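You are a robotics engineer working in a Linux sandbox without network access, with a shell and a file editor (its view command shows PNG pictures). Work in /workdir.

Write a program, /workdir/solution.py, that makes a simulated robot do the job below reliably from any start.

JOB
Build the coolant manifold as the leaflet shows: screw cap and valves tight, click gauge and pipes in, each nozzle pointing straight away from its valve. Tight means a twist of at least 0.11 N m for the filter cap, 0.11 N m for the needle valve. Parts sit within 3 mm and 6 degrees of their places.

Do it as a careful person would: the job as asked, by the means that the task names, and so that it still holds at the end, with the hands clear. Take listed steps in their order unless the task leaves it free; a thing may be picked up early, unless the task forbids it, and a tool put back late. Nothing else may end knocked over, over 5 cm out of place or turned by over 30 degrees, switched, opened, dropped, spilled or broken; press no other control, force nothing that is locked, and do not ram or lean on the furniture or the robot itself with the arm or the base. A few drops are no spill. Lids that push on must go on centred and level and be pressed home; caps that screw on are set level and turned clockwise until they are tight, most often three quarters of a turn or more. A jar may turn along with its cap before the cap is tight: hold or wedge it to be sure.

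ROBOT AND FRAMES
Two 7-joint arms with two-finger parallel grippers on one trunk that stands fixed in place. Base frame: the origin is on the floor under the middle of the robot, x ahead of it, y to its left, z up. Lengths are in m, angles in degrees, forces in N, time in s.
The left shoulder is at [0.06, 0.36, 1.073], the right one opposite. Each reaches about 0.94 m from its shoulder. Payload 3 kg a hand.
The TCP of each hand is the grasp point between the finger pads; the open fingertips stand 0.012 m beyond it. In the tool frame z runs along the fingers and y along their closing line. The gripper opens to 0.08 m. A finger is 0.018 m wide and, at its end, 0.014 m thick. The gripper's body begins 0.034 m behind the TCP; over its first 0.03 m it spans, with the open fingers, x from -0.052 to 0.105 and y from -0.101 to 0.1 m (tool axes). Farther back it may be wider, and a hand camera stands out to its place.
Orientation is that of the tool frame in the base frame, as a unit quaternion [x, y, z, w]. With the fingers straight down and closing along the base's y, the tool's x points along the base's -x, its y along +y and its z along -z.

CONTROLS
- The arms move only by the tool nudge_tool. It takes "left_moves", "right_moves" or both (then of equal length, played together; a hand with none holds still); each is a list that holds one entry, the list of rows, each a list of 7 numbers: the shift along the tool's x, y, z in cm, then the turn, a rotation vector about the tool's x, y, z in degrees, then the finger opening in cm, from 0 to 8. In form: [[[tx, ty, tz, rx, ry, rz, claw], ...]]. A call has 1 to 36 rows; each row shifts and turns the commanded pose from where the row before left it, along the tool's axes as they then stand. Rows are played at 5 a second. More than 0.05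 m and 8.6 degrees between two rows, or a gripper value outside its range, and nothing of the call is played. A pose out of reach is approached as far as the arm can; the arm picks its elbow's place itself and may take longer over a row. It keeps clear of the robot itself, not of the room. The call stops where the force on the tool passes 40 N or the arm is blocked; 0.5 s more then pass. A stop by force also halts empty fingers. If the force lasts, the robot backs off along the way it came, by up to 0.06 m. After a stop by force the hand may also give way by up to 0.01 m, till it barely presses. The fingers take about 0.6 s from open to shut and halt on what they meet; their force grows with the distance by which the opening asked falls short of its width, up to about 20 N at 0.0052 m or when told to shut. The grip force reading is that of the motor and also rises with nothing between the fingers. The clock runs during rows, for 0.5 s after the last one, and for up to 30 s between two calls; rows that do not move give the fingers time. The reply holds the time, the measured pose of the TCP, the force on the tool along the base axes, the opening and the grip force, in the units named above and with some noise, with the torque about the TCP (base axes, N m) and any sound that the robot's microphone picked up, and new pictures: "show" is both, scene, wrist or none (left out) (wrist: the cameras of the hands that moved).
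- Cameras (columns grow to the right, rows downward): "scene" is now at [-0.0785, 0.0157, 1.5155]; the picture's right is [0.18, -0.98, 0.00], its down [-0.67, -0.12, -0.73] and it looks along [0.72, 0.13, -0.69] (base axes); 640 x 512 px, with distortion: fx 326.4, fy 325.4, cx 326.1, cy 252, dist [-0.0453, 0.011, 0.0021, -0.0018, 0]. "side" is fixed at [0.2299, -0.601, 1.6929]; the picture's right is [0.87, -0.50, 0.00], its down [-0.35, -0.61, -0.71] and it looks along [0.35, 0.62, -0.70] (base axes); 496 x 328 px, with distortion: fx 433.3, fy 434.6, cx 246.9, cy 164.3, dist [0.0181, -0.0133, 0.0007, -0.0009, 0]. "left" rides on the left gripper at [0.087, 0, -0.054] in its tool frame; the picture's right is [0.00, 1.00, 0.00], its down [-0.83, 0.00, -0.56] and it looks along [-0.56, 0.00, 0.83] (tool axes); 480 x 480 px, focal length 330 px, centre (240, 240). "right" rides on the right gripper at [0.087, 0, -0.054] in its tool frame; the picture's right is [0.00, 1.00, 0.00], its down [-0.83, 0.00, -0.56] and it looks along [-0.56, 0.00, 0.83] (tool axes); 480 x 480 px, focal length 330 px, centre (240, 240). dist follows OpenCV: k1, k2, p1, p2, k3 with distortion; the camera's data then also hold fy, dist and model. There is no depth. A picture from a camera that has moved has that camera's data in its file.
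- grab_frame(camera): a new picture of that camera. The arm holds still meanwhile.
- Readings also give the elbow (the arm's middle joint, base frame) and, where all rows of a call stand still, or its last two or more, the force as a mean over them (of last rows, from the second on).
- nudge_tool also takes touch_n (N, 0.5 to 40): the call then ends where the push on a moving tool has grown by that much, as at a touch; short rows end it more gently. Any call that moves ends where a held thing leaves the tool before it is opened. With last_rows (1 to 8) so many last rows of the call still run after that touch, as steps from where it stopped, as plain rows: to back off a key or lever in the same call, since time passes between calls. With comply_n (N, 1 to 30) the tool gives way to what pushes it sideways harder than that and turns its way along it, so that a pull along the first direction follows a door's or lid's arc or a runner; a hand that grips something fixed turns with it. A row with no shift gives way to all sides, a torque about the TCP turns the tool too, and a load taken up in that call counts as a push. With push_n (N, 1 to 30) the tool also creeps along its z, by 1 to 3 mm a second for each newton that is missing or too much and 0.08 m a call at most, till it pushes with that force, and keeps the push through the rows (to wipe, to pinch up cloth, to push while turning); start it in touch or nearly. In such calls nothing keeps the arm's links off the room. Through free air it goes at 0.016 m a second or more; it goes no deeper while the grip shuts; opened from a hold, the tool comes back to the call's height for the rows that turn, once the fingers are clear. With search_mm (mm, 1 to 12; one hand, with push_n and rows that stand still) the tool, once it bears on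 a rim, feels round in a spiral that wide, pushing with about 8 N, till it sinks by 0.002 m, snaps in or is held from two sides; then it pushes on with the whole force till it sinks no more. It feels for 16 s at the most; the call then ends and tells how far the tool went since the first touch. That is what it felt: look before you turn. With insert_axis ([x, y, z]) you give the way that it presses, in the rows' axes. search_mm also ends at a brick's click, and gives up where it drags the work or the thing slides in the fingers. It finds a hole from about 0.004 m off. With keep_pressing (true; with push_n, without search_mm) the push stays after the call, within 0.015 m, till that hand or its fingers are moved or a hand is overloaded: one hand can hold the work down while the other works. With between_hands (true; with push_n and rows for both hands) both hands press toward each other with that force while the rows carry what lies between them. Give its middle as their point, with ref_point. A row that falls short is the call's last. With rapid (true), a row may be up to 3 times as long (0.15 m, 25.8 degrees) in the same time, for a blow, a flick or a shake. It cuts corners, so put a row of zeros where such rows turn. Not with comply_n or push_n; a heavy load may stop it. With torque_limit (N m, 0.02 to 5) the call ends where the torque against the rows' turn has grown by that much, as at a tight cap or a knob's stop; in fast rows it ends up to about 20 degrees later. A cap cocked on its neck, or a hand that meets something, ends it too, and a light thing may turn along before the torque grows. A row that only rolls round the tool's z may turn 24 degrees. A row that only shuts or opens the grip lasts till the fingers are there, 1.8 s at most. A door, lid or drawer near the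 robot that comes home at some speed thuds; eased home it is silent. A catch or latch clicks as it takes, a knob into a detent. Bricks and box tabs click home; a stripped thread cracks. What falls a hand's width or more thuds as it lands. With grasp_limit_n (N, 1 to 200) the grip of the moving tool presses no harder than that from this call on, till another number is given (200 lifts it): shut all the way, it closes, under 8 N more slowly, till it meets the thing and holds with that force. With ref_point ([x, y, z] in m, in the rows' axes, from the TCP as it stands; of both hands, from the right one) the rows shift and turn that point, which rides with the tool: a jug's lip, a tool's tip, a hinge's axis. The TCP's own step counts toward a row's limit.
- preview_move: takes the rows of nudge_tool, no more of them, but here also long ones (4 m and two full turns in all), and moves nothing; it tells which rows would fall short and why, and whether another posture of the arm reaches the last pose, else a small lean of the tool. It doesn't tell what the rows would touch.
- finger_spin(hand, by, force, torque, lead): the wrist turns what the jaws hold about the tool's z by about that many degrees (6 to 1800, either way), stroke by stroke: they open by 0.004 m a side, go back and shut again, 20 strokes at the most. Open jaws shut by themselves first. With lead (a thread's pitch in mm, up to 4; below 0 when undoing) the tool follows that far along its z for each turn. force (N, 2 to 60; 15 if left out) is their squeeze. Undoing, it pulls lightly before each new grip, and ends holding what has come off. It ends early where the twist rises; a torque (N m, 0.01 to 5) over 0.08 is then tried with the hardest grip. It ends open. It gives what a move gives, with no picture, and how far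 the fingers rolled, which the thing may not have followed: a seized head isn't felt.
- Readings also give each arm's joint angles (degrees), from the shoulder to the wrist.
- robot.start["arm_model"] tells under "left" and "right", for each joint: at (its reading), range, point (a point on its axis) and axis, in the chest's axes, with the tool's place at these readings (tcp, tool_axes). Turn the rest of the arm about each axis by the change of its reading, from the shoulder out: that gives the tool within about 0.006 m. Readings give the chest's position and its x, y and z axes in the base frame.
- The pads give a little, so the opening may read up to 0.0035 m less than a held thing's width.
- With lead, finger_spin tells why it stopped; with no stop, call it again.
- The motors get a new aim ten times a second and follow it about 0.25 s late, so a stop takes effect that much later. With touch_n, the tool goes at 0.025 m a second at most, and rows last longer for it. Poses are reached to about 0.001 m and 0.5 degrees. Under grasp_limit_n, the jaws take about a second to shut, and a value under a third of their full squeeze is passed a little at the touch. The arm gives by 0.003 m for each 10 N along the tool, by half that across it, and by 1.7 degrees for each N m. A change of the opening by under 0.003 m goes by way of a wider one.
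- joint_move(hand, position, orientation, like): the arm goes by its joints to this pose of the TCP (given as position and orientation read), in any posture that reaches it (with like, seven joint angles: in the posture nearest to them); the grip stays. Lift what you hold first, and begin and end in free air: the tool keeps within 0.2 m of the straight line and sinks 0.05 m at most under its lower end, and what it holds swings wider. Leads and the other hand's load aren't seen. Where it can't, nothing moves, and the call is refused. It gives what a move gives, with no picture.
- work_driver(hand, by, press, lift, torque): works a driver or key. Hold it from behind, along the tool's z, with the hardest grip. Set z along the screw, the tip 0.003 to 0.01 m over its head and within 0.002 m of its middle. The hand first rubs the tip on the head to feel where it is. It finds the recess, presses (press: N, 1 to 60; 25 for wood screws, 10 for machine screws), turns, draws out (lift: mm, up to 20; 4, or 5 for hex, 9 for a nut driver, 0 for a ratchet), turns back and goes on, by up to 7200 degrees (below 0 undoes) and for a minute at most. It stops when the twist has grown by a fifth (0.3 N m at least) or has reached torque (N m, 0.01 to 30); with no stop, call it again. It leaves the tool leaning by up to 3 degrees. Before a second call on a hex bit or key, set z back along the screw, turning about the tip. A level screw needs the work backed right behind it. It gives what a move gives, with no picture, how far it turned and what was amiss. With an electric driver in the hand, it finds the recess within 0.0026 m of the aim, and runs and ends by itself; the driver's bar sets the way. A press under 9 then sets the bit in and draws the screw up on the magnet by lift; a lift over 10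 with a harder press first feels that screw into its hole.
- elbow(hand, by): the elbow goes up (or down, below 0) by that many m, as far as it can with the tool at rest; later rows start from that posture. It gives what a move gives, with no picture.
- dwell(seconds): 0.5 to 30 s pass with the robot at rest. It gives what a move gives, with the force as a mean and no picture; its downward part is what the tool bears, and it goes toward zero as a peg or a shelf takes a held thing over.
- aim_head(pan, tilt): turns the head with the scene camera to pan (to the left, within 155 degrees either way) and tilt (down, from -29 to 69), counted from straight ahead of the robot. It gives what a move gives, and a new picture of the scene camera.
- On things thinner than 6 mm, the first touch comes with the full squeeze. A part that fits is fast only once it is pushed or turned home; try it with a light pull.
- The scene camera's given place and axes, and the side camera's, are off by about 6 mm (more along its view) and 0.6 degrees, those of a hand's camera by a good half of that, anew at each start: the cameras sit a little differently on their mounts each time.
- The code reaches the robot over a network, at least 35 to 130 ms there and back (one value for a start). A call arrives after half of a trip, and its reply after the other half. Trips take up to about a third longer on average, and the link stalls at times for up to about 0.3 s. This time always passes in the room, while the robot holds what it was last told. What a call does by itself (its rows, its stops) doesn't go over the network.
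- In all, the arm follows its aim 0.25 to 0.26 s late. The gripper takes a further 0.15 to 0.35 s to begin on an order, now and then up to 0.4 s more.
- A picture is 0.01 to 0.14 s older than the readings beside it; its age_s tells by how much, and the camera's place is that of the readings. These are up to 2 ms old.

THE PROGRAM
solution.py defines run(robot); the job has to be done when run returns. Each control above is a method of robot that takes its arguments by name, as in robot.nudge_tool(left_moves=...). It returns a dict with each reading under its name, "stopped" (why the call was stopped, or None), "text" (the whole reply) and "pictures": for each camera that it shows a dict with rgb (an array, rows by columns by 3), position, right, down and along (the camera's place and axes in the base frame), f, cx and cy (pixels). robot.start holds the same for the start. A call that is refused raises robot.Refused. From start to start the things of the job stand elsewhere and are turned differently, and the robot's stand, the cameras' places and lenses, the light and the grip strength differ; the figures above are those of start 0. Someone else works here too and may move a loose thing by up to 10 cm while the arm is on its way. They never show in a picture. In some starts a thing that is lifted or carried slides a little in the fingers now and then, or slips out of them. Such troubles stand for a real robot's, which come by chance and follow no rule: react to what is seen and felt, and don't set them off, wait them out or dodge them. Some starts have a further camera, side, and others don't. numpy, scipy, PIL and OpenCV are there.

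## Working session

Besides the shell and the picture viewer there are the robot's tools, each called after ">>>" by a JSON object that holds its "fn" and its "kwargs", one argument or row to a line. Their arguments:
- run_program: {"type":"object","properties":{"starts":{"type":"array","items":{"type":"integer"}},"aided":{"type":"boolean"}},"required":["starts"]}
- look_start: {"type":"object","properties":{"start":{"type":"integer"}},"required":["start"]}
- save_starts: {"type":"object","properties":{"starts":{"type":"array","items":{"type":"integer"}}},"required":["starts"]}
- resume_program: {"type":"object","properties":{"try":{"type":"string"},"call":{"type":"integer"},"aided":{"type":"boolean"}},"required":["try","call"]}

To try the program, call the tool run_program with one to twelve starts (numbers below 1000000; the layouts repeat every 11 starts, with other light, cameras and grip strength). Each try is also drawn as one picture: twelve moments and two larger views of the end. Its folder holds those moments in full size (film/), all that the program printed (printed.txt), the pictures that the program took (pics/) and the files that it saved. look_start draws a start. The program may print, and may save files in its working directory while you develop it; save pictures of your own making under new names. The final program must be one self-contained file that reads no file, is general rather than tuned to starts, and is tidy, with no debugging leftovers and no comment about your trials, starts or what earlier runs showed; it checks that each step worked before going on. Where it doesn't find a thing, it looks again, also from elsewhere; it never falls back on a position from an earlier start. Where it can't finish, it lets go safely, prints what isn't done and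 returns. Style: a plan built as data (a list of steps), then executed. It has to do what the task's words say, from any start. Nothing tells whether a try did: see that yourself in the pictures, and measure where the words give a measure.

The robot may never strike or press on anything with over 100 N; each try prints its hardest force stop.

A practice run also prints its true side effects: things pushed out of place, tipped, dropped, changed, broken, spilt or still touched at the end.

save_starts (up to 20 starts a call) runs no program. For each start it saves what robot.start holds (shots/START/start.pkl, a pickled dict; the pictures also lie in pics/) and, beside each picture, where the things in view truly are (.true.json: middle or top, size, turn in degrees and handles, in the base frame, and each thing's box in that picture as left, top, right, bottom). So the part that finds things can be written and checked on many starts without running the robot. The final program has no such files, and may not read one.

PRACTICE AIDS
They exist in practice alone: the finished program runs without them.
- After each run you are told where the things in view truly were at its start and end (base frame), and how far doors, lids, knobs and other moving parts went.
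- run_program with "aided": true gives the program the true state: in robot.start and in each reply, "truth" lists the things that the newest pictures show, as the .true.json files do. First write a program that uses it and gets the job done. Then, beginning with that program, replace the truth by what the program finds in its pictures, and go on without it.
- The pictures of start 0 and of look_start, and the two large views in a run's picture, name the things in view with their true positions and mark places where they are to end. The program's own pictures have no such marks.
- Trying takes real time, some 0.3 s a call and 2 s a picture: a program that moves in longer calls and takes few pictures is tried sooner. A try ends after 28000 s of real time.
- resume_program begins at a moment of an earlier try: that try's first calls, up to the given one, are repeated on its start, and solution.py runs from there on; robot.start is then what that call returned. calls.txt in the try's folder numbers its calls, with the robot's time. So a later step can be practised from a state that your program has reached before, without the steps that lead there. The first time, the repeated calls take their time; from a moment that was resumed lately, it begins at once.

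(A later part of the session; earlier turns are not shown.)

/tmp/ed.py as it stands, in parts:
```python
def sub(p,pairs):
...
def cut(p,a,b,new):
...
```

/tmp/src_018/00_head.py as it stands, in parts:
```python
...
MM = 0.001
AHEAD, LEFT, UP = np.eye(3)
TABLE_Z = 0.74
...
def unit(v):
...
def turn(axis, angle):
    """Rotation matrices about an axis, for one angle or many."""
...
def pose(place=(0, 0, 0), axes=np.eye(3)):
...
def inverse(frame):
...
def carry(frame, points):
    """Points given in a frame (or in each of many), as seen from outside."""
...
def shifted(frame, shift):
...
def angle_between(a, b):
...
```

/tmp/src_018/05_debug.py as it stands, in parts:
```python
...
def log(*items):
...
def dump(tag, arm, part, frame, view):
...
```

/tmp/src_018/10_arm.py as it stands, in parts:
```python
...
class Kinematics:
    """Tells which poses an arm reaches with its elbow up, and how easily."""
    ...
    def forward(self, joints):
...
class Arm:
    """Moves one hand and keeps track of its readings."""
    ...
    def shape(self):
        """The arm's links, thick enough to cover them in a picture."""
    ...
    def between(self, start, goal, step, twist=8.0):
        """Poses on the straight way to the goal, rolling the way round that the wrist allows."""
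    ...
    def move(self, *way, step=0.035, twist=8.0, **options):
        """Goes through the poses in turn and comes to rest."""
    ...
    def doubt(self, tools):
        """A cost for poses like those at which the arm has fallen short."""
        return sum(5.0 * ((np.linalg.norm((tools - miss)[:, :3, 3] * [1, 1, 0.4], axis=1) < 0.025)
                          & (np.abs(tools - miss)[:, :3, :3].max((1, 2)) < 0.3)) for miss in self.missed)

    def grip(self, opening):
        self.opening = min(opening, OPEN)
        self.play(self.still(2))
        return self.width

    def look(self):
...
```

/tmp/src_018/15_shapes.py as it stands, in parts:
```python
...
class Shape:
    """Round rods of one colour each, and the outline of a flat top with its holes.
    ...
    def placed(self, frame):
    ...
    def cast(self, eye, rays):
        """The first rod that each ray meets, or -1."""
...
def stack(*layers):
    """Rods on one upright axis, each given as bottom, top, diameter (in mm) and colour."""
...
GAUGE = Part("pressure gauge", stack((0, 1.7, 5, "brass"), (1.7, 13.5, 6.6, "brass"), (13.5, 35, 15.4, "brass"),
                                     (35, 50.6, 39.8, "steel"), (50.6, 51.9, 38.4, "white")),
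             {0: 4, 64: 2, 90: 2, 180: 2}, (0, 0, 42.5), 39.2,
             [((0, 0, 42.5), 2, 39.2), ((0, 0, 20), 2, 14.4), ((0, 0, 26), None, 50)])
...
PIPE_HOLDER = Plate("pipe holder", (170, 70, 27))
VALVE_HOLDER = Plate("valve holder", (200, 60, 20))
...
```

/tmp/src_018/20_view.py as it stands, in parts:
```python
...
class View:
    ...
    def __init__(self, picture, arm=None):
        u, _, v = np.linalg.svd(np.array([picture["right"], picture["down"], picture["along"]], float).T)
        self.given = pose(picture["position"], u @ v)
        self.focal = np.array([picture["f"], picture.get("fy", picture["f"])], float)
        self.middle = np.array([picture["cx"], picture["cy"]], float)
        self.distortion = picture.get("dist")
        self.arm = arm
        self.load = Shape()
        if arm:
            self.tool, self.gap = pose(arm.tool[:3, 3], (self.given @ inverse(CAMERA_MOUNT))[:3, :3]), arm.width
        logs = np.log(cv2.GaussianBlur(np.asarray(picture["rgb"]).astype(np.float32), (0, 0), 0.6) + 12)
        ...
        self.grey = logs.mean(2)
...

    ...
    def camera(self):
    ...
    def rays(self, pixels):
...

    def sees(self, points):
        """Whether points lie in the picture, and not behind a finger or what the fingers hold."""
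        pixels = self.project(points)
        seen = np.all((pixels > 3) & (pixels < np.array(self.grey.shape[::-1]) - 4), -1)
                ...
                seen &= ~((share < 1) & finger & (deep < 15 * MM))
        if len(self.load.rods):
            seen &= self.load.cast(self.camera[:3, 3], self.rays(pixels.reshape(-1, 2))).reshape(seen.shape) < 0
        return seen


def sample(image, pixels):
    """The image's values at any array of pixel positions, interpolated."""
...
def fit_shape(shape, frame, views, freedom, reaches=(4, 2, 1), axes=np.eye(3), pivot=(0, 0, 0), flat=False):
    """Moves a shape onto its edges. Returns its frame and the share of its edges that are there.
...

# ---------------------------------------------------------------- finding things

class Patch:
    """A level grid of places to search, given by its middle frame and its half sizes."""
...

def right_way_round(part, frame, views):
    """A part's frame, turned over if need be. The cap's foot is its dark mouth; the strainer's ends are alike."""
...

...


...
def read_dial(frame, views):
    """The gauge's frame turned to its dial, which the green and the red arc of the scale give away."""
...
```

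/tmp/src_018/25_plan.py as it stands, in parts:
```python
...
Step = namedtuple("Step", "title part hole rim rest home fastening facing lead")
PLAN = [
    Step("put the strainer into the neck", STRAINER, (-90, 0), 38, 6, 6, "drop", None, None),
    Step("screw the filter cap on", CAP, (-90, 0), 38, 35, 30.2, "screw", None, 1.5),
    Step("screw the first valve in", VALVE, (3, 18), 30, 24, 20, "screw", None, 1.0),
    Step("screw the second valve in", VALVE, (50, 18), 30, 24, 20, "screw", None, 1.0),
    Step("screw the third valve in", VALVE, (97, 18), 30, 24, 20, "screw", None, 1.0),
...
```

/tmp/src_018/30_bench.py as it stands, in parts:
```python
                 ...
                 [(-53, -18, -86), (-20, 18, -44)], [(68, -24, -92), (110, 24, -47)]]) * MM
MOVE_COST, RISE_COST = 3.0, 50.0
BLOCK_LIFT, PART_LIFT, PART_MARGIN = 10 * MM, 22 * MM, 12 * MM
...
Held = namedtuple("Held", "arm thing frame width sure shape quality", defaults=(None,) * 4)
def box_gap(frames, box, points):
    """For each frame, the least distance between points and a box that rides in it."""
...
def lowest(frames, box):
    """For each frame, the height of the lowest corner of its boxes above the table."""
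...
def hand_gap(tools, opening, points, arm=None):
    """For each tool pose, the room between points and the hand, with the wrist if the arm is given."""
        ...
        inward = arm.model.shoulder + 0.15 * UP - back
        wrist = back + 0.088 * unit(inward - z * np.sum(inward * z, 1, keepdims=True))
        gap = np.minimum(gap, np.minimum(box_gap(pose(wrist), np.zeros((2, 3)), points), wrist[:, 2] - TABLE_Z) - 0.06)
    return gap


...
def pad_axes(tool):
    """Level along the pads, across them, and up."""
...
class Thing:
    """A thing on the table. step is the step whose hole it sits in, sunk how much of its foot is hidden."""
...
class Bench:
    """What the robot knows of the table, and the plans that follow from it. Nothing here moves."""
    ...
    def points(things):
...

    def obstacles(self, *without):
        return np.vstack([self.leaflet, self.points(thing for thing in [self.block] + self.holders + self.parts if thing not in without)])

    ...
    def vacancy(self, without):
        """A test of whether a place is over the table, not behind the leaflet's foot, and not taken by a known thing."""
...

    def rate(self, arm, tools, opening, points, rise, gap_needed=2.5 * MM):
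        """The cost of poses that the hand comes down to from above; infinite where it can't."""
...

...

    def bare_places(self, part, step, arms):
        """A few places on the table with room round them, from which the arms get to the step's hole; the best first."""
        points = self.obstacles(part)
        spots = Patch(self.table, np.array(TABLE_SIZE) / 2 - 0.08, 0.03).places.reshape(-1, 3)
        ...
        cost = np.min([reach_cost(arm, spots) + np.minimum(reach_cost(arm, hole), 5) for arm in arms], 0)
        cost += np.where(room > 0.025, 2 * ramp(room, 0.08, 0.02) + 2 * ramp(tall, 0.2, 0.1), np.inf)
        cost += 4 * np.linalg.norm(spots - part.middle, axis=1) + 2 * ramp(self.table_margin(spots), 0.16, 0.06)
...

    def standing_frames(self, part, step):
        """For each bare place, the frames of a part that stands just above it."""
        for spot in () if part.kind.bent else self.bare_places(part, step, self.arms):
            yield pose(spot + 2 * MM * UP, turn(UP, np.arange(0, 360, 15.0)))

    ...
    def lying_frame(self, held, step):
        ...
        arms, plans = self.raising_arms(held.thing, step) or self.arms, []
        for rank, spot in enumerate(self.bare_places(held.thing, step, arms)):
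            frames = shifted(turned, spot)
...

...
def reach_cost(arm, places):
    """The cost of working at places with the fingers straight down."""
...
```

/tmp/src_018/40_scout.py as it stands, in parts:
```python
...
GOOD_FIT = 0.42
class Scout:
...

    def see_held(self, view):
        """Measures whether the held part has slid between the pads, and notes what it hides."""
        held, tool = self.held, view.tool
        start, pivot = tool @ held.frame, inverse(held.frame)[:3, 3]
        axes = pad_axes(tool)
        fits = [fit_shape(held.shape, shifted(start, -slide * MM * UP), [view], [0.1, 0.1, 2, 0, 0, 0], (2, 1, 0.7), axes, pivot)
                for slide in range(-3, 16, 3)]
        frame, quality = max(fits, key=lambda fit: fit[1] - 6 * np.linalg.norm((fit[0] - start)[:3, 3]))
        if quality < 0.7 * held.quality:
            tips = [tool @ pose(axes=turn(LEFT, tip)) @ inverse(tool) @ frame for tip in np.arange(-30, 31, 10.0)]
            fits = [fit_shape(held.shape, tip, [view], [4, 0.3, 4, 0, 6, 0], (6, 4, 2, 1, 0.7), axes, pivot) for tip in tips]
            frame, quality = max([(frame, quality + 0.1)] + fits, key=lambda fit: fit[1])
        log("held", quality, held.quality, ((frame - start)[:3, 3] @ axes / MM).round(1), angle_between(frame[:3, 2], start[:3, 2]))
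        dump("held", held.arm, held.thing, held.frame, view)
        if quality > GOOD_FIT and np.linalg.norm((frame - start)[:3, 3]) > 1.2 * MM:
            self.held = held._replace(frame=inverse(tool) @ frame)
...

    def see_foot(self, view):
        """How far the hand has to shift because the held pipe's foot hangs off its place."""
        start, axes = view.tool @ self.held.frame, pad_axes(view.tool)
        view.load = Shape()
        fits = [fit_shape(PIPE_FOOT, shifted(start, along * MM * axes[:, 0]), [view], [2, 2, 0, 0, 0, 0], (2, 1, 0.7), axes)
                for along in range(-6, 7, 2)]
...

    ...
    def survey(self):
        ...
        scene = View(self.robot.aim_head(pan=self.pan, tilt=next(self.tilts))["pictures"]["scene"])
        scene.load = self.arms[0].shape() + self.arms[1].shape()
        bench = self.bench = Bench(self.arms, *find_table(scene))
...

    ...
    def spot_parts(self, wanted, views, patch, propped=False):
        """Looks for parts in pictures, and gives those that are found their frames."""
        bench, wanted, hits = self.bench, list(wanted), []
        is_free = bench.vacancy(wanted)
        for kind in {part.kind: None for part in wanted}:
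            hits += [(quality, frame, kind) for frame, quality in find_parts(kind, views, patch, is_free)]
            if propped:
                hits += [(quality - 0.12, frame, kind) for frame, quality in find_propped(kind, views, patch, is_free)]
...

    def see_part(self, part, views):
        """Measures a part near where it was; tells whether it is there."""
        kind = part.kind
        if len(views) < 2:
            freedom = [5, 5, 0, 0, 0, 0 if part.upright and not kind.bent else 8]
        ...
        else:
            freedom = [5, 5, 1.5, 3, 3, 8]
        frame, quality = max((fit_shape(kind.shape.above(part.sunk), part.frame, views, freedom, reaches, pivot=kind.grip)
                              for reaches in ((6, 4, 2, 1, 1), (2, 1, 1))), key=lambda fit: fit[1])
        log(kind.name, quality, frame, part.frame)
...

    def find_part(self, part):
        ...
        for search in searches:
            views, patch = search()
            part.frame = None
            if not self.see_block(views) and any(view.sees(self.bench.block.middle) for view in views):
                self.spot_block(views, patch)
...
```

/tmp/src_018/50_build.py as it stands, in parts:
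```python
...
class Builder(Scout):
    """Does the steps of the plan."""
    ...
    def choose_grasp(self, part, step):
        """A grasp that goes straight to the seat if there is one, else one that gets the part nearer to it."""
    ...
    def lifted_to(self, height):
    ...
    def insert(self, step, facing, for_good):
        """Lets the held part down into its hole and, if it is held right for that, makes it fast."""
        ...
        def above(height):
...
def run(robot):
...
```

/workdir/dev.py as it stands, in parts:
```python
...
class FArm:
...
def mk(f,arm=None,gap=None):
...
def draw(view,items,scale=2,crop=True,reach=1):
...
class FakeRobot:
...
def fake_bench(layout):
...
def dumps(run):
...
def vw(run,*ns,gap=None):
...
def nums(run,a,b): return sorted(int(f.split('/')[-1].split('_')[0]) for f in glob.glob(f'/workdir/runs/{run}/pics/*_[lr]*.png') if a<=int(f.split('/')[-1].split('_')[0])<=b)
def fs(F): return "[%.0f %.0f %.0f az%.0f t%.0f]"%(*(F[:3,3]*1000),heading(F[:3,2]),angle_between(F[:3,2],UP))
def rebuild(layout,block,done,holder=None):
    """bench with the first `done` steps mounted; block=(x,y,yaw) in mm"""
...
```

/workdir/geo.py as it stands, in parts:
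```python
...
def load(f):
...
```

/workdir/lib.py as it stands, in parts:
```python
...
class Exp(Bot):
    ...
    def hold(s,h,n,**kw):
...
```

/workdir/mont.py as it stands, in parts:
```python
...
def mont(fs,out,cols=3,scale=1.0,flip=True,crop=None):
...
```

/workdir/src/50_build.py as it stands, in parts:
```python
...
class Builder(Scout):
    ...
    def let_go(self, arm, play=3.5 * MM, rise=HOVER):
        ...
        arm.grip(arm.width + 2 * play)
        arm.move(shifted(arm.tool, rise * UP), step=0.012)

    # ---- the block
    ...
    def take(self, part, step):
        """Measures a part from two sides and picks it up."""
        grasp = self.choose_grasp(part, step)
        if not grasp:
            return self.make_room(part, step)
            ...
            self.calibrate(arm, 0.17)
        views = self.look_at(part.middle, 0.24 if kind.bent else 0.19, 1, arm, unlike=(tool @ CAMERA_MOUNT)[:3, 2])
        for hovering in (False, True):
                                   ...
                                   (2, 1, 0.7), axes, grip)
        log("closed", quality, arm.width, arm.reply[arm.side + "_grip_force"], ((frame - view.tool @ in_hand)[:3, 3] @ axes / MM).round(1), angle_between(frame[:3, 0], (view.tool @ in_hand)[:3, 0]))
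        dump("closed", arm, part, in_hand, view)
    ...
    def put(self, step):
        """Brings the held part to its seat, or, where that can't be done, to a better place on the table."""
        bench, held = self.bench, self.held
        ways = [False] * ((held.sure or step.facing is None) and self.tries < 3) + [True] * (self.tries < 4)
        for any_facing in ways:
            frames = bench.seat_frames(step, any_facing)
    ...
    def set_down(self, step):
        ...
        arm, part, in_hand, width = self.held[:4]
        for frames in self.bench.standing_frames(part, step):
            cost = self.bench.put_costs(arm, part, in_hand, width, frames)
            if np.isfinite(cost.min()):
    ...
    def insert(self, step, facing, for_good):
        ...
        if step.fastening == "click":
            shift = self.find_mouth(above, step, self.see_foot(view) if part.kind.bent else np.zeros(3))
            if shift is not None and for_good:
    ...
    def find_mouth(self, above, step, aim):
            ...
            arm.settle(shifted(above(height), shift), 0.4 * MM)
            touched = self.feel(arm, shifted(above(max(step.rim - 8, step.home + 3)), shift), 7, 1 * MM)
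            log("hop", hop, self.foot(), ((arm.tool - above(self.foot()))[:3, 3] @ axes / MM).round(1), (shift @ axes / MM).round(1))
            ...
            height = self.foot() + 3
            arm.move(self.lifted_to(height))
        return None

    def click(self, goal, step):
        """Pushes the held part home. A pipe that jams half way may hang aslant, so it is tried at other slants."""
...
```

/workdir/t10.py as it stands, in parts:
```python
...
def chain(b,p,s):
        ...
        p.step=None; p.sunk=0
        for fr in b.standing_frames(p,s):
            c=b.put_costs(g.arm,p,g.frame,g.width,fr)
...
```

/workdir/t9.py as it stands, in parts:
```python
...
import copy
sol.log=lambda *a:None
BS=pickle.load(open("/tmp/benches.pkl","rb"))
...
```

View /tmp/a.png

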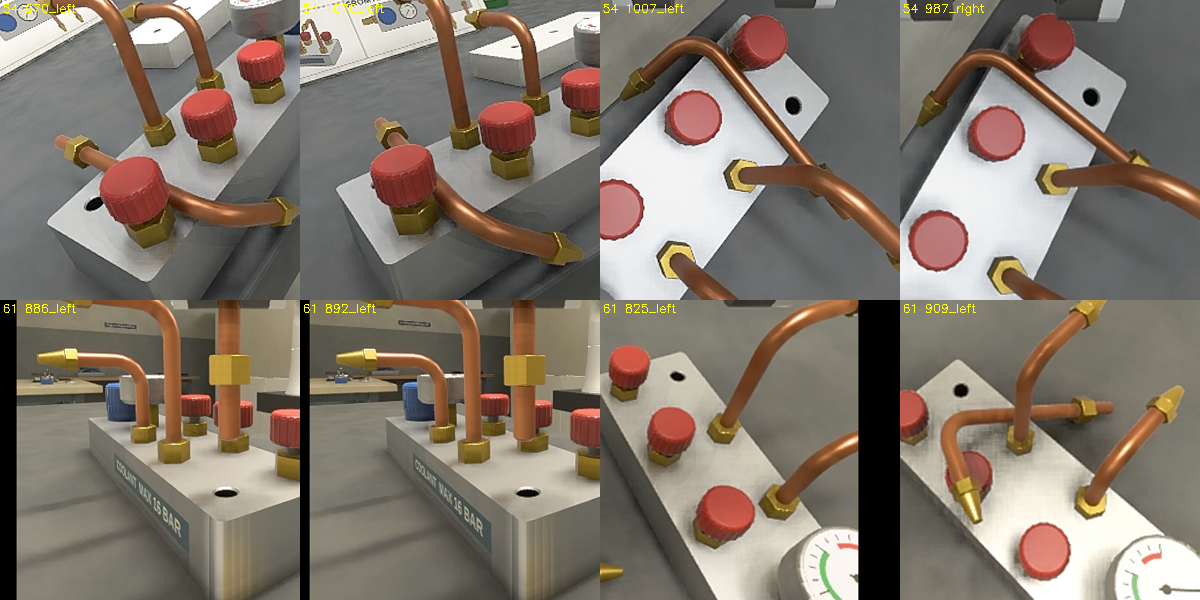

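```bash
cd /workdir && grep -B9 -A4 "was blocked" runs/018_start53/log.txt | cut -c1-150; for s in 54 59; do grep -B4 -A1 "SETBACK.*out of reach" runs/018_start$s/log.txt | cut -c1-210; done; python - <<'E'
import sys; sys.path.insert(0,'/workdir')
from dev import *
rb=FakeRobot(9); m=Kinematics(rb.start,'right'); print(m.limits.T, m.points.round(3), m.tool[:3,3])
E
```

```text
2313 block 0.675 [613.3 -20.9 740.0 y88.3 t0.0] [613.5 -20.5 740.0 y88.3 t0.0]
2315 go right [800.1 -43.6 892.5 y-156.8 t168.0] [892] 1
2318 go joints 26 53 -5 67 4 48 -2 | 23 53 0 67 0 48 0
2319 tall nozzle pipe 0.699 [793.5 -3.8 749.8 y-82.5 t93.1] [792.9 -3.7 749.8 y-82.3 t93.1]
2319 go right [845.7 2.9 801.8 y7.3 t145.0] [801] 1
2324 go joints 19 72 10 54 -41 25 -135 | 29 72 -7 56 -15 21 -146
2326 tall nozzle pipe 0.625 [792.2 -3.5 749.6 y-82.4 t92.8] [793.5 -3.8 749.8 y-82.5 t93.1]
2326 grasp 8.25 right 35.3 False 0.0072
2330 feel stopped in row 12 (r [0.3, 0.3, -0.1]
2330 SETBACK the right arm stopped: stopped in row 12 (right hand): the arm was blocked (forearm on something outside); the commanded pose is now the 
2336 go right [643.0 -60.2 990.7 y-0.2 t168.0] [990] 1
2339 go joints -4 21 33 110 -16 41 -143 | 27 18 0 110 1 40 -154
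2339 elbow [-4.0, 21.0, 33.0, 110.0, -16.0, 41.0, -143.0] 1.91e+03
2340 ELBOW [22.0, 18.0, 5.0, 110.0, -1.0, 40.0, -152.0] None 1.91e+03
1771 ELBOW [8.0, 70.0, 29.0, 53.0, -6.0, 79.0, -127.0] None 1.43e+03
1773 short nozzle pipe 0.644 [653.7 -3.4 752.1 y115.5 t96.8] [654.5 -3.7 749.3 y117.3 t93.0]
1773 grasp 4.54 left 31.1 False 0.0072
1780 REACH [14.0, 80.0, 28.0, 30.0, -7.0, 95.0, -127.0] [21.0, 80.0, 4.0, 27.0, 16.0, 96.0, -132.0] , approached as far as the arm can: row 1 (row 1: the arm is stretched; short by 0.003 m and 1.0 degrees) righ
1780 SETBACK the left arm stopped: out of reach
1784 go left [628.7 4.7 990.7 y-4.5 t168.0] [990] 1
1391 middle nozzle pipe 0.657 [695.9 -1.0 750.7 y120.9 t94.2] [695.3 -1.2 750.7 y121.3 t93.0]
1391 grasp 10.3 left 11.7 False 0.0072
1395 feel None [-0.7, 0.1, 0.5]
1397 REACH [20.0, 85.0, 14.0, 25.0, -7.0, 80.0, -125.0] [23.0, 81.0, 2.0, 32.0, 6.0, 77.0, -127.0] , approached as far as the arm can: row 1 (row 1: the arm is stretched; short by 0.005 m and 0.0 degrees) right
1397 SETBACK the left arm stopped: out of reach
1401 go left [666.8 87.1 990.7 y3.3 t168.0] [841, 990] 2
--
1421 middle nozzle pipe 0.68 [695.2 -0.6 750.9 y119.9 t95.4] [694.9 -0.0 750.7 y120.5 t94.2]
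1421 grasp 20.5 left 11.8 False 0.0072
1425 feel None [-0.6, 0.0, -0.6]
1426 REACH [21.0, 84.0, 8.0, 25.0, -1.0, 80.0, -127.0] [23.0, 81.0, 2.0, 30.0, 6.0, 78.0, -128.0] , approached as far as the arm can: row 1 (row 1: the arm is stretched; short by 0.005 m and 0.0 degrees) right_
1426 SETBACK the left arm stopped: out of reach
1430 go left [666.8 87.8 990.7 y3.3 t168.0] [824, 990] 2
[[-164.  -99. -164.    6. -164.  -33. -209.]
 [ 164.   99.  164.  174.  164.  179.  119.]] [[ 0.06  -0.36   1.073]
 [ 0.06  -0.36   1.073]
 [-0.014 -0.322  1.378]
 [ 0.055 -0.362  1.4  ]
 [ 0.346 -0.528  1.194]
 [ 0.346 -0.528  1.194]
 [ 0.422 -0.571  1.087]] [ 0.42247148 -0.57136912  0.9873    ]
```

```bash
cd /workdir && cat > t8.py <<'E'
from dev import *
b=fake_bench(9); m=b.arms[1].model
T,P,A=m.forward(np.array([[19,72,10,54,-41,25,-135.]])); print(T[0].round(2),P[0].round(3))
d=np.linalg.norm(b.leaflet[:,None]-P[0][None],axis=2).min(0); print(d.round(3)); print(b.leaflet[:,0].min(), b.leaflet[b.leaflet[:,0].argmin()])
E
python t8.py; grep -n "1[89][0-9][0-9]\.[0-9] s" runs/018_start53/calls.txt | awk '$2>1895 && $2<1910' | head -5; ls runs/018_start53/film
```

```text
[[ 0.82  0.13  0.56  0.85]
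 [ 0.1  -0.99  0.07  0.  ]
 [ 0.57 -0.   -0.82  0.8 ]
 [ 0.    0.    0.    1.  ]] [[ 0.06  -0.36   1.073]
 [ 0.06  -0.36   1.073]
 [ 0.344 -0.262  1.17 ]
 [ 0.363 -0.24   1.093]
 [ 0.687 -0.081  0.938]
 [ 0.687 -0.081  0.938]
 [ 0.79  -0.005  0.885]]
[0.962 0.962 0.672 0.639 0.288 0.288 0.176]
0.9399999976158142 [0.94  0.264 0.75 ]
676:676 1898.8 s nudge_tool
677:677 1899.0 s grab_frame
678:678 1900.6 s nudge_tool
679:679 1903.5 s nudge_tool
680:680 1904.5 s nudge_tool
00_0s.png
01_51s.png
02_114s.png
03_205s.png
04_305s.png
05_474s.png
06_758s.png
07_1159s.png
08_1357s.png
09_1686s.png
10_1977s.png
11_2355s.png
```

View /workdir/runs/018_start53/pics/003_scene.png

```text
The path /workdir/runs/018_start53/pics/003_scene.png does not exist. Please provide a valid path.
```

```bash
cd /workdir && cat > /tmp/e1.py <<'E'
exec(open('/tmp/ed.py').read())
sub('20_view.py',[("        self.load = Shape()\n","        self.hidden = None\n"),
('''    def sees(self, points):
        """Whether points lie in the picture, and not behind a finger or what the fingers hold."""
''','''    def hide(self, shape):
        """Disregards the part of the picture that a shape covers."""
        rows, columns = np.mgrid[:self.grey.shape[0]:2, :self.grey.shape[1]:2]
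        self.hidden = np.float32([shape.cast(self.camera[:3, 3], rays) >= 0 for rays in self.rays(np.dstack([columns, rows]))])

    def sees(self, points):
        """Whether points lie in the picture, and not behind a finger or in what is to be disregarded."""
'''),
('''        if len(self.load.rods):
            seen &= self.load.cast(self.camera[:3, 3], self.rays(pixels.reshape(-1, 2))).reshape(seen.shape) < 0
        return seen
''','''        return seen if self.hidden is None else seen & (sample(self.hidden, pixels / 2) < 0.3)
'''),
('''def right_way_round(''','''def fit_hold(shape, frame, view):
    """The frame of a pipe that may have slid, rolled and swung between the pads, and the share of its edges that are there."""
    inner = np.linspace(shape.ends[:, 0], shape.ends[:, 1], 30, axis=1)
    rod_index, spot = np.unravel_index(np.linalg.norm(carry(frame, inner) - view.tool[:3, 3], axis=-1).argmin(), inner.shape[:2])
    pivot, closing = inner[rod_index, spot], view.tool[:3, 1]
    across = unit(np.cross(closing, frame[:3, :3] @ shape.axis[rod_index]))
    axes, centre, fits = np.column_stack([across, closing, np.cross(across, closing)]), carry(frame, pivot), []
    for slide, spin in itertools.product((0, -4, 4, -8, 8), turn(closing, np.array([0, -8, 8]))):
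        start = pose(centre - spin @ centre + slide * MM * axes[:, 2], spin) @ frame
        fits.append(fit_shape(shape, start, [view], [1.5, 0.3, 3, 0.3, 5, 5], (3, 2, 1, 0.7), axes, pivot))
    return max(fits, key=lambda fit: fit[1] - 6 * np.linalg.norm((fit[0] - frame)[:3, 3]))


def right_way_round(''')])
sub('30_bench.py',[('''        wrist = back + 0.088 * unit(inward - z * np.sum(inward * z, 1, keepdims=True))
        gap = np.minimum(gap, np.minimum(box_gap(pose(wrist), np.zeros((2, 3)), points), wrist[:, 2] - TABLE_Z) - 0.06)
''','''        inward = unit(inward - z * np.sum(inward * z, 1, keepdims=True))
        wrist = pose(back + 0.088 * inward, np.stack([inward, np.cross(z, inward), z], -1))
        gap = np.minimum(gap, np.minimum(box_gap(wrist, WRIST, points), lowest(wrist, WRIST)) - 0.06)
'''),
("MOVE_COST, RISE_COST","WRIST = np.array([(0, -70, 0), (40, 70, 0)]) * MM\nMOVE_COST, RISE_COST"),
('''    def rate(self''','''    def way_out(self, arm, rise):
        """The way on which opened fingers leave a thing: straight up, or first back where they would catch under it."""
        points, backs = self.obstacles(), arm.tool @ pose(-np.array([0, 15, 25, 35, 45])[:, None] * MM * UP)
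        gaps = [hand_gap(np.concatenate([arm.between(arm.tool, back, 4 * MM), shifted(back, np.linspace(0, rise, 12)[:, None] * UP)]),
                         arm.width, points).min() for back in backs]
        back = backs[np.argmax(np.minimum(gaps, 0.8 * min(5 * MM, hand_gap(backs[:1], arm.width, points)[0])))]
        log("way out", np.linalg.norm((back - arm.tool)[:3, 3]), (np.array(gaps) / MM).round(1))
        return back, shifted(back, rise * UP)

    def rate(self'''),
('''    def bare_places(self, part, step, arms):
        """A few places on the table with room round them, from which the arms get to the step's hole; the best first."""
''','''    def bare_places(self, part, step, arms, bringer=None):
        """A few places on the table with room round them, from which the arms get to the step's hole; the best first."""
'''),
('''        cost += np.where(room > 0.025,''','''        cost += reach_cost(bringer, spots) if bringer else 0.0
        cost += np.where(room > 0.025,'''),
('''    def standing_frames(self, part, step):''','''    def standing_frames(self, part, step, bringer=None):'''),
("self.bare_places(part, step, self.arms):","self.bare_places(part, step, self.arms, bringer):"),
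("self.bare_places(held.thing, step, arms)):","self.bare_places(held.thing, step, arms, held.arm)):"),
('''    def obstacles(self, *without):''','''    def other_parts(self, *without):
        """The shape of all the parts that are known but these."""
        return sum((part.kind.shape.above(part.sunk).placed(part.frame) for part in self.parts
                    if part.frame is not None and part not in without), Shape())

    def obstacles(self, *without):''')])
cut('10_arm.py','        return sum(5.0 *','    def grip(','''        def cost(off):
            distance = np.linalg.norm(off[:, :3, 3] * [1, 1, 0.4], axis=1)
            return 1.5 * (distance < 0.01) + 4.0 * (distance < 0.025) * (np.abs(off[:, :3, :3]).max((1, 2)) < 0.3)
        return sum(cost(tools - miss) for miss in self.missed)

''')
cut('40_scout.py','    def see_held(','    def see_foot(','''    def see_held(self, view):
        """Measures whether the held part has slid between the pads, and notes what it hides."""
        held, start = self.held, view.tool @ self.held.frame
        loosely = held.thing.kind.bent and not held.sure
        frame, quality = fit_hold(held.shape, start, view) if loosely else fit_slide(held.shape, start, view, 0.7 * held.quality)
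        log("held", quality, held.quality, ((frame - start)[:3, 3] @ pad_axes(view.tool) / MM).round(1), angle_between(frame[:3, 2], start[:3, 2]))
        dump("held", held.arm, held.thing, held.frame, view)
        if quality < GOOD_FIT or (not loosely and np.linalg.norm((frame - start)[:3, 3]) < 1.2 * MM):
            frame = start
        if held.thing.kind is GAUGE and held.sure:
            frame = read_dial(frame, [view])
        self.held = held._replace(frame=inverse(view.tool) @ frame)
        view.hide(held.thing.kind.shape.placed(frame))

''')
sub('20_view.py',[('''def fit_hold(''','''def fit_slide(shape, start, view, expected):
    """Likewise for a held part that may have slid down between the pads, or, if that shows less than expected, tipped."""
    tool, axes, pivot = view.tool, pad_axes(view.tool), carry(inverse(start), view.tool[:3, 3])
    fits = [fit_shape(shape, shifted(start, -slide * MM * UP), [view], [0.1, 0.1, 2, 0, 0, 0], (2, 1, 0.7), axes, pivot)
            for slide in range(-3, 16, 3)]
    frame, quality = max(fits, key=lambda fit: fit[1] - 6 * np.linalg.norm((fit[0] - start)[:3, 3]))
    if quality < expected:
        tips = [tool @ pose(axes=turn(LEFT, tip)) @ inverse(tool) @ frame for tip in np.arange(-30, 31, 10.0)]
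        fits = [fit_shape(shape, tip, [view], [4, 0.3, 4, 0, 6, 0], (6, 4, 2, 1, 0.7), axes, pivot) for tip in tips]
        frame, quality = max([(frame, quality + 0.1)] + fits, key=lambda fit: fit[1])
    return frame, quality


def fit_hold('''),('"""The frame of a pipe that may have slid, rolled and swung between the pads, and the share of its edges that are there."""','"""Likewise for a pipe that was picked up lying, which may also have rolled and swung between the pads."""')])
s=open('/workdir/src/20_view.py').read(); i=s.index('def fit_slide('); j=s.index('def right_way_round('); blk=s[i:j]; s=s[:i]+s[j:]
k=s.index('# ---------------------------------------------------------------- finding things'); s=s[:k]+blk+s[k:]; open('/workdir/src/20_view.py','w').write(s)
sub('40_scout.py',[("        view.load = Shape()\n","        view.hidden = None\n"),
("scene.load = self.arms[0].shape() + self.arms[1].shape()","scene.hide(self.arms[0].shape() + self.arms[1].shape())"),
('''        is_free = bench.vacancy(wanted)
''','''        is_free = bench.vacancy(wanted)
        for view in views if propped else ():
            view.hide(bench.other_parts(*wanted))
'''),
('''        kind = part.kind
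        if len(views) < 2:''','''        kind, starts = part.kind, [part.frame]
        for view in () if part.upright else views:
            view.hide(self.bench.other_parts(part))
        if len(views) < 2:'''),
('''            freedom = [5, 5, 1.5, 3, 3, 8]
''','''            freedom = [5, 5, 1.5, 3, 3, 8]
            starts += [part.frame @ pose(axes=turn(UP, roll)) for roll in (-15, 15, -30, 30, -45, 45) if kind.bent]
'''),
('''fit_shape(kind.shape.above(part.sunk), part.frame, views, freedom, reaches, pivot=kind.grip)
                              for reaches in''','''fit_shape(kind.shape.above(part.sunk), start, views, freedom, reaches, pivot=kind.grip)
                              for start in starts for reaches in''')])
sub('50_build.py',[("        arm.move(shifted(arm.tool, rise * UP), step=0.012)\n","        arm.move(*self.bench.way_out(arm, rise), step=0.012)\n"),
("0.24 if kind.bent else 0.19, 1, arm, unlike","0.24 if kind.bent else 0.19, 1 if part.upright else 2, arm,\n                             unlike"),
('''        log("closed", quality''','''        if kind.bent and not grasp.sure:
            frame, quality = fit_hold(shape, frame, view)
        log("closed", quality'''),
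("for frames in self.bench.standing_frames(part, step):\n            cost","for frames in self.bench.standing_frames(part, step, arm):\n            cost"),
("self.see_foot(view) if part.kind.bent else np.zeros(3))","self.see_foot(view) if part.kind.bent and self.held.sure else np.zeros(3))"),
('''shift), 7, 1 * MM)''','''shift), 7 if self.held.sure else 4, 1 * MM)'''),
('''            arm.move(self.lifted_to(height))
        return None''','''            arm.move(self.lifted_to(height))
            if not self.held.sure:
                self.see_held(arm.look())
        return None'''),
('''        grasp = self.choose_grasp(part, step)
''','''        snap("take", self, part)
        grasp = self.choose_grasp(part, step)
'''),
('''        bench, held = self.bench, self.held
        ways =''','''        bench, held = self.bench, self.held
        snap("put", self, held.thing)
        ways =''')])
sub('40_scout.py',[('''            views, patch = search()
''','''            views, patch = search()
            snap("find", self, part, views, patch)
''')])
open('/workdir/src/05_debug.py','a').write('''def snap(tag, B, part, views=(), patch=None):
    b = B.bench; h = B.held
    th = lambda t: (t.kind.name, t.frame, t.sunk, t.step and tuple(t.step._replace(part=None)), t.fast)
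    with open("snap.pkl", "ab") as f:
        _pickle.dump(dict(tag=tag, t=int(_time.time() - _T0), part=b.parts.index(part), table=b.table, leaflet=b.leaflet[b.leaflet[:, 2] < 0.751], block=b.block.frame, holders=[th(t) for t in b.holders],
                          parts=[th(t) for t in b.parts], arms=[(a.side, a.tool, a.joints, a.mount, a.missed, a in b.arms) for a in B.arms], tries=B.tries,
                          held=h and (h.arm.side, h.frame, h.width, h.sure), views=[(v.arm.side, v.given, v.tool, v.gap) for v in views],
                          patch=patch and (patch.frame, patch.places.shape)), f)
''')
E
python /tmp/e1.py && sh build.sh && cat >> dev.py <<'E'
def snaps(run):
    out=[]
    with open(f'/workdir/runs/{run}/snap.pkl','rb') as f:
        while True:
            try: out.append(pickle.load(f))
            except EOFError: return out
def restore(run,t,tag=None):
    """builder, bench, part, views, patch of the last snapshot at or before log time t"""
    d=[d for d in snaps(run) if d['t']<=t and tag in (None,d['tag'])][-1]; L=int(run.split('start')[1])%11
    rb=FakeRobot(L); B=Builder.__new__(Builder); B.arms=[Arm(rb,k) for k in('left','right')]; B.tries=d['tries']; B.busy=None
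    for a,(_,tool,j,m,missed,ok) in zip(B.arms,d['arms']): a.tool,a.joints,a.mount,a.missed=tool,j,m,missed
    b=B.bench=Bench([a for a,x in zip(B.arms,d['arms']) if x[5]],d['table'],d['leaflet']-.01*UP); b.unknown=.045; b.block.frame=d['block']
    b.holders=[Thing({'pipe holder':PIPE_HOLDER,'valve holder':VALVE_HOLDER}[h[0]],h[1]) for h in d['holders']]
    for p,(n,F,sunk,st,fast) in zip(b.parts,d['parts']):
        p.frame,p.sunk,p.fast=F,sunk,fast
        if st: st=Step(*st)._replace(part=p.kind); p.step=next((s for s in PLAN if s==st),st)
    p=b.parts[d['part']]; h=d['held']; B.held=h and Held(B.arms[h[0]=='right'],p,*h[1:]); V=[]
    fs_=glob.glob(f'/workdir/runs/{run}/pics/*_[lr]*.json'); pos=np.array([json.load(open(f))['position'] for f in fs_]) if d['views'] else 0
    for side,given,tool,gap in d['views']:
        e=np.linalg.norm(pos-given[:3,3],axis=1); a=FArm(side); a.mount=B.arms[side=='right'].mount
        f=sorted((fs_[i] for i in np.flatnonzero(e<e.min()+1e-6)),key=lambda f:int(f.split('/')[-1].split('_')[0]))[0]; v=mk(f[:-5]+'.png',a,gap); v.tool=tool; V.append(v)
    return B,b,p,V,d['patch'] and Patch(d['patch'][0],np.array(d['patch'][1][:2])*1.25*MM)
E
sed -i 's/for fr in b.standing_frames(p,s):/for fr in b.standing_frames(p,s,g.arm):/' t10.py; sed -i 's/^sol.log=lambda \*a:None/sol.log=sol.snap=lambda *a:None/' t9.py t6.py
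export OMP_NUM_THREADS=1; (timeout 400 python t10.py 0 12 "[6,7,8]" > /tmp/o1 2>&1 &); timeout 400 python t6.py 1 2 5 6 7 > /tmp/o2 2>&1; sleep 5; cat /tmp/o1 /tmp/o2
```

```text
0 L9 middle t92 [ 0.66 -0.15] foot->90 gap5 r45hi>seat48~91/26/1s r0>seat0~68/24/1s t9
1 L4 middle t92 [ 0.71 -0.15] foot->-152 gap11 r10>seat83hi~94/21/1s l0>seat0~68/24/1s t8
2 L9 short  t92 [ 0.69 -0.05] foot->50 gap5 r10hi>table(t92)~53/23/1s r45hi>seat47~114/37/1s l4>seat4~68/34/1s t17
3 L9 short  t92 [ 0.67 -0.07] foot->-97 gap2 r20hi>table(t92)~74/23/1s r45hi>seat48~114/37/1s l4>seat4~68/34/1s t17
4 L8 tall n t92 [ 0.7 -0.1] foot->81 gap19 r10>seat83hi~120/26/1s l0>seat0~120/21/1s t8
5 L8 tall n t92 [ 0.77 -0.  ] foot->-122 gap39 l15>seat83hi~100/41/2s l0>seat0~49/5/1s t11
6 L4 middle t92 [ 0.69 -0.19] foot->-58 gap11 r10>seat83hi~111/34/1s r0>seat0~49/11/1s t8
7 L10 middle t92 [ 0.64 -0.22] foot->-49 gap12 r35hi>table(t93)~35/25/1s r26>seat65hi~96/35/1s l0>seat0~49/11/1s t14
8 L8 short  t92 [ 0.78 -0.04] foot->2 gap15 l27>seat66hi~68/24/1s l4>seat4~68/41/1s t8
9 L3 tall n t92 [0.8  0.04] foot->-140 gap67 r15>table(t96)~41/28/1s r34hi>seat58~120/31/1s r0>seat0~120/25/1s t17
10 L8 tall n t92 [ 0.72 -0.03] foot->-21 gap39 l10>seat83hi~85/31/1s l0>seat0~49/5/1s t8
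11 L1 short  t92 [ 0.76 -0.05] foot->-64 gap60 r20hi>table(t94)~23/19/1s r26>seat65hi~68/35/1s l4>seat4~68/26/1s t15
1 | carry 6.0 l x-2 l0 -> [0.63 0.09] 75: r0.0/0 r0.0/0 l0.0/0 l0.0/0 l0.0/0 l0.0/0 r3.2/35 r1.2/19 r4.0/39 t33
2 | carry 23.1 l x-2 l32 -> [ 0.64 -0.06] 60: r0.0/0 r0.0/0 l0.0/0 l0.0/0 l0.0/0 l0.0/0 r2.4/24 r1.6/24 r0.8/14 t31
5 | carry 7.2 r x-2 l12 -> [ 0.61 -0.45] -165: r0.0/0 r0.6/0 r0.0/0 r0.0/0 r0.0/0 r2.6/29 r2.8/19 r0.0/0 r0.3/4 t30
6 | carry 8.9 l x-2 l12 -> [0.69 0.17] 106: l0.7/0 r0.6/9 l0.0/0 l0.0/0 l0.0/0 l0.8/9 r3.1/39 r2.4/39 l2.5/29 t28
7 | pull [-0.07  0.02] | carry 19.3 l x-2 l22 -> [0.67 0.58] 90: l0.0/0 l0.0/0 l0.0/0 l0.0/0 l0.0/0 l0.0/0 | carry 11.5 l x5 l12 -> [0.67 0.03] 90: r2.3/19 r0.0/4 r0.8/14 t53
```

```bash
cd /workdir && for s in 54 61 57 58; do grep " block 0" runs/018_start$s/log.txt | tail -1 | cut -c1-60; done; grep "check 0\(\.[01][0-9]*\)\? " runs/018_start{53,57,58}/log.txt | cut -c1-90; cat > t11.py <<'E'
from dev import *
sol.log=lambda *a:print('     ',*[fs(x) if isinstance(x,np.ndarray) and x.shape==(4,4) else np.round(x,2) if isinstance(x,float) else x for x in a])
ims=[]
for s,blk,k,done in [(54,(597,-1,93),8,8),(61,(696.5,116.5,92),8,8),(57,(633.5,14.5,88),7,7),(58,(629.5,-3.5,92),7,7)]:
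    run='018_start%d'%s; D=[d for d in dumps('runs/'+run) if d['tag']=='check' and d['kind']==PLAN[k].part.name]
    n=int(D[-1]['file'].split('/')[-1][:-4].split('_')[0]); ns=nums(run,n+1,n+40)[:3]; V=vw(run,*ns)
    B,b=rebuild(s%11,blk,done); p=b.parts[k]; p.sunk=0; p.frame=None; t=time.time()
    ok=B.spot_parts([p],V,Patch(D[-1]['frame']@pose(),(.22,.22)),True); print(s,ns,ok,'%.0fs'%(time.time()-t))
    if ok:
        B.see_part(p,V)
        ims+=[cv2.resize(draw(v,[(p.kind.shape,p.frame)],2),(300,300)) for v in V]
    else: ims+=[cv2.resize(v.rgb[::-1,::-1,::-1].copy(),(300,300)) for v in V]
mont(ims,'/tmp/a.png',6,flip=False)
E
OMP_NUM_THREADS=1 python t11.py
```

```text
3232 block 0.644 [597.5 -0.5 740.0 y92.9 t0.0] [597.3 -0.8 7
4381 block 0.673 [696.3 116.1 740.0 y92.3 t0.0] [696.3 115.9
4052 block 0.617 [633.8 13.9 740.0 y88.5 t0.0] [633.5 13.9 7
4760 block 0.54 [630.5 -3.7 740.0 y91.9 t0.0] [630.2 -3.5 74
runs/018_start53/log.txt:1847 check 0 [630.2 75.7 751.0 y44.1 t0.0] [630.2 75.7 751.0 y44.
runs/018_start57/log.txt:2087 check 0 [653.7 110.2 751.0 y-106.6 t0.0] [653.7 110.2 751.0 
runs/018_start57/log.txt:2861 check 0 [653.6 109.9 751.0 y118.4 t0.0] [653.6 109.9 751.0 y
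runs/018_start57/log.txt:3431 check 0.0343 [653.8 110.1 753.6 y-43.1 t0.0] [653.9 110.1 75
runs/018_start57/log.txt:3855 check 0 [653.5 110.3 751.0 y-16.3 t0.0] [653.5 110.3 751.0 y
runs/018_start58/log.txt:3000 check 0.138 [645.0 94.5 750.4 y-43.2 t0.0] [645.1 93.9 751.0
      tall nozzle pipe 0.44 [670 76 774 az176 t90] None
54 [805, 807, 809] True 7s
      tall nozzle pipe 0.7 [670 76 773 az176 t89] [670 76 774 az176 t90]
61 [904, 906, 909] False 6s
57 [1200, 1202, 1206] False 6s
      middle nozzle pipe 0.47 [646 94 751 az138 t3] None
58 [1014, 1016, 1019] True 11s
      middle nozzle pipe 0.63 [646 94 751 az139 t3] [646 94 751 az138 t3]
```

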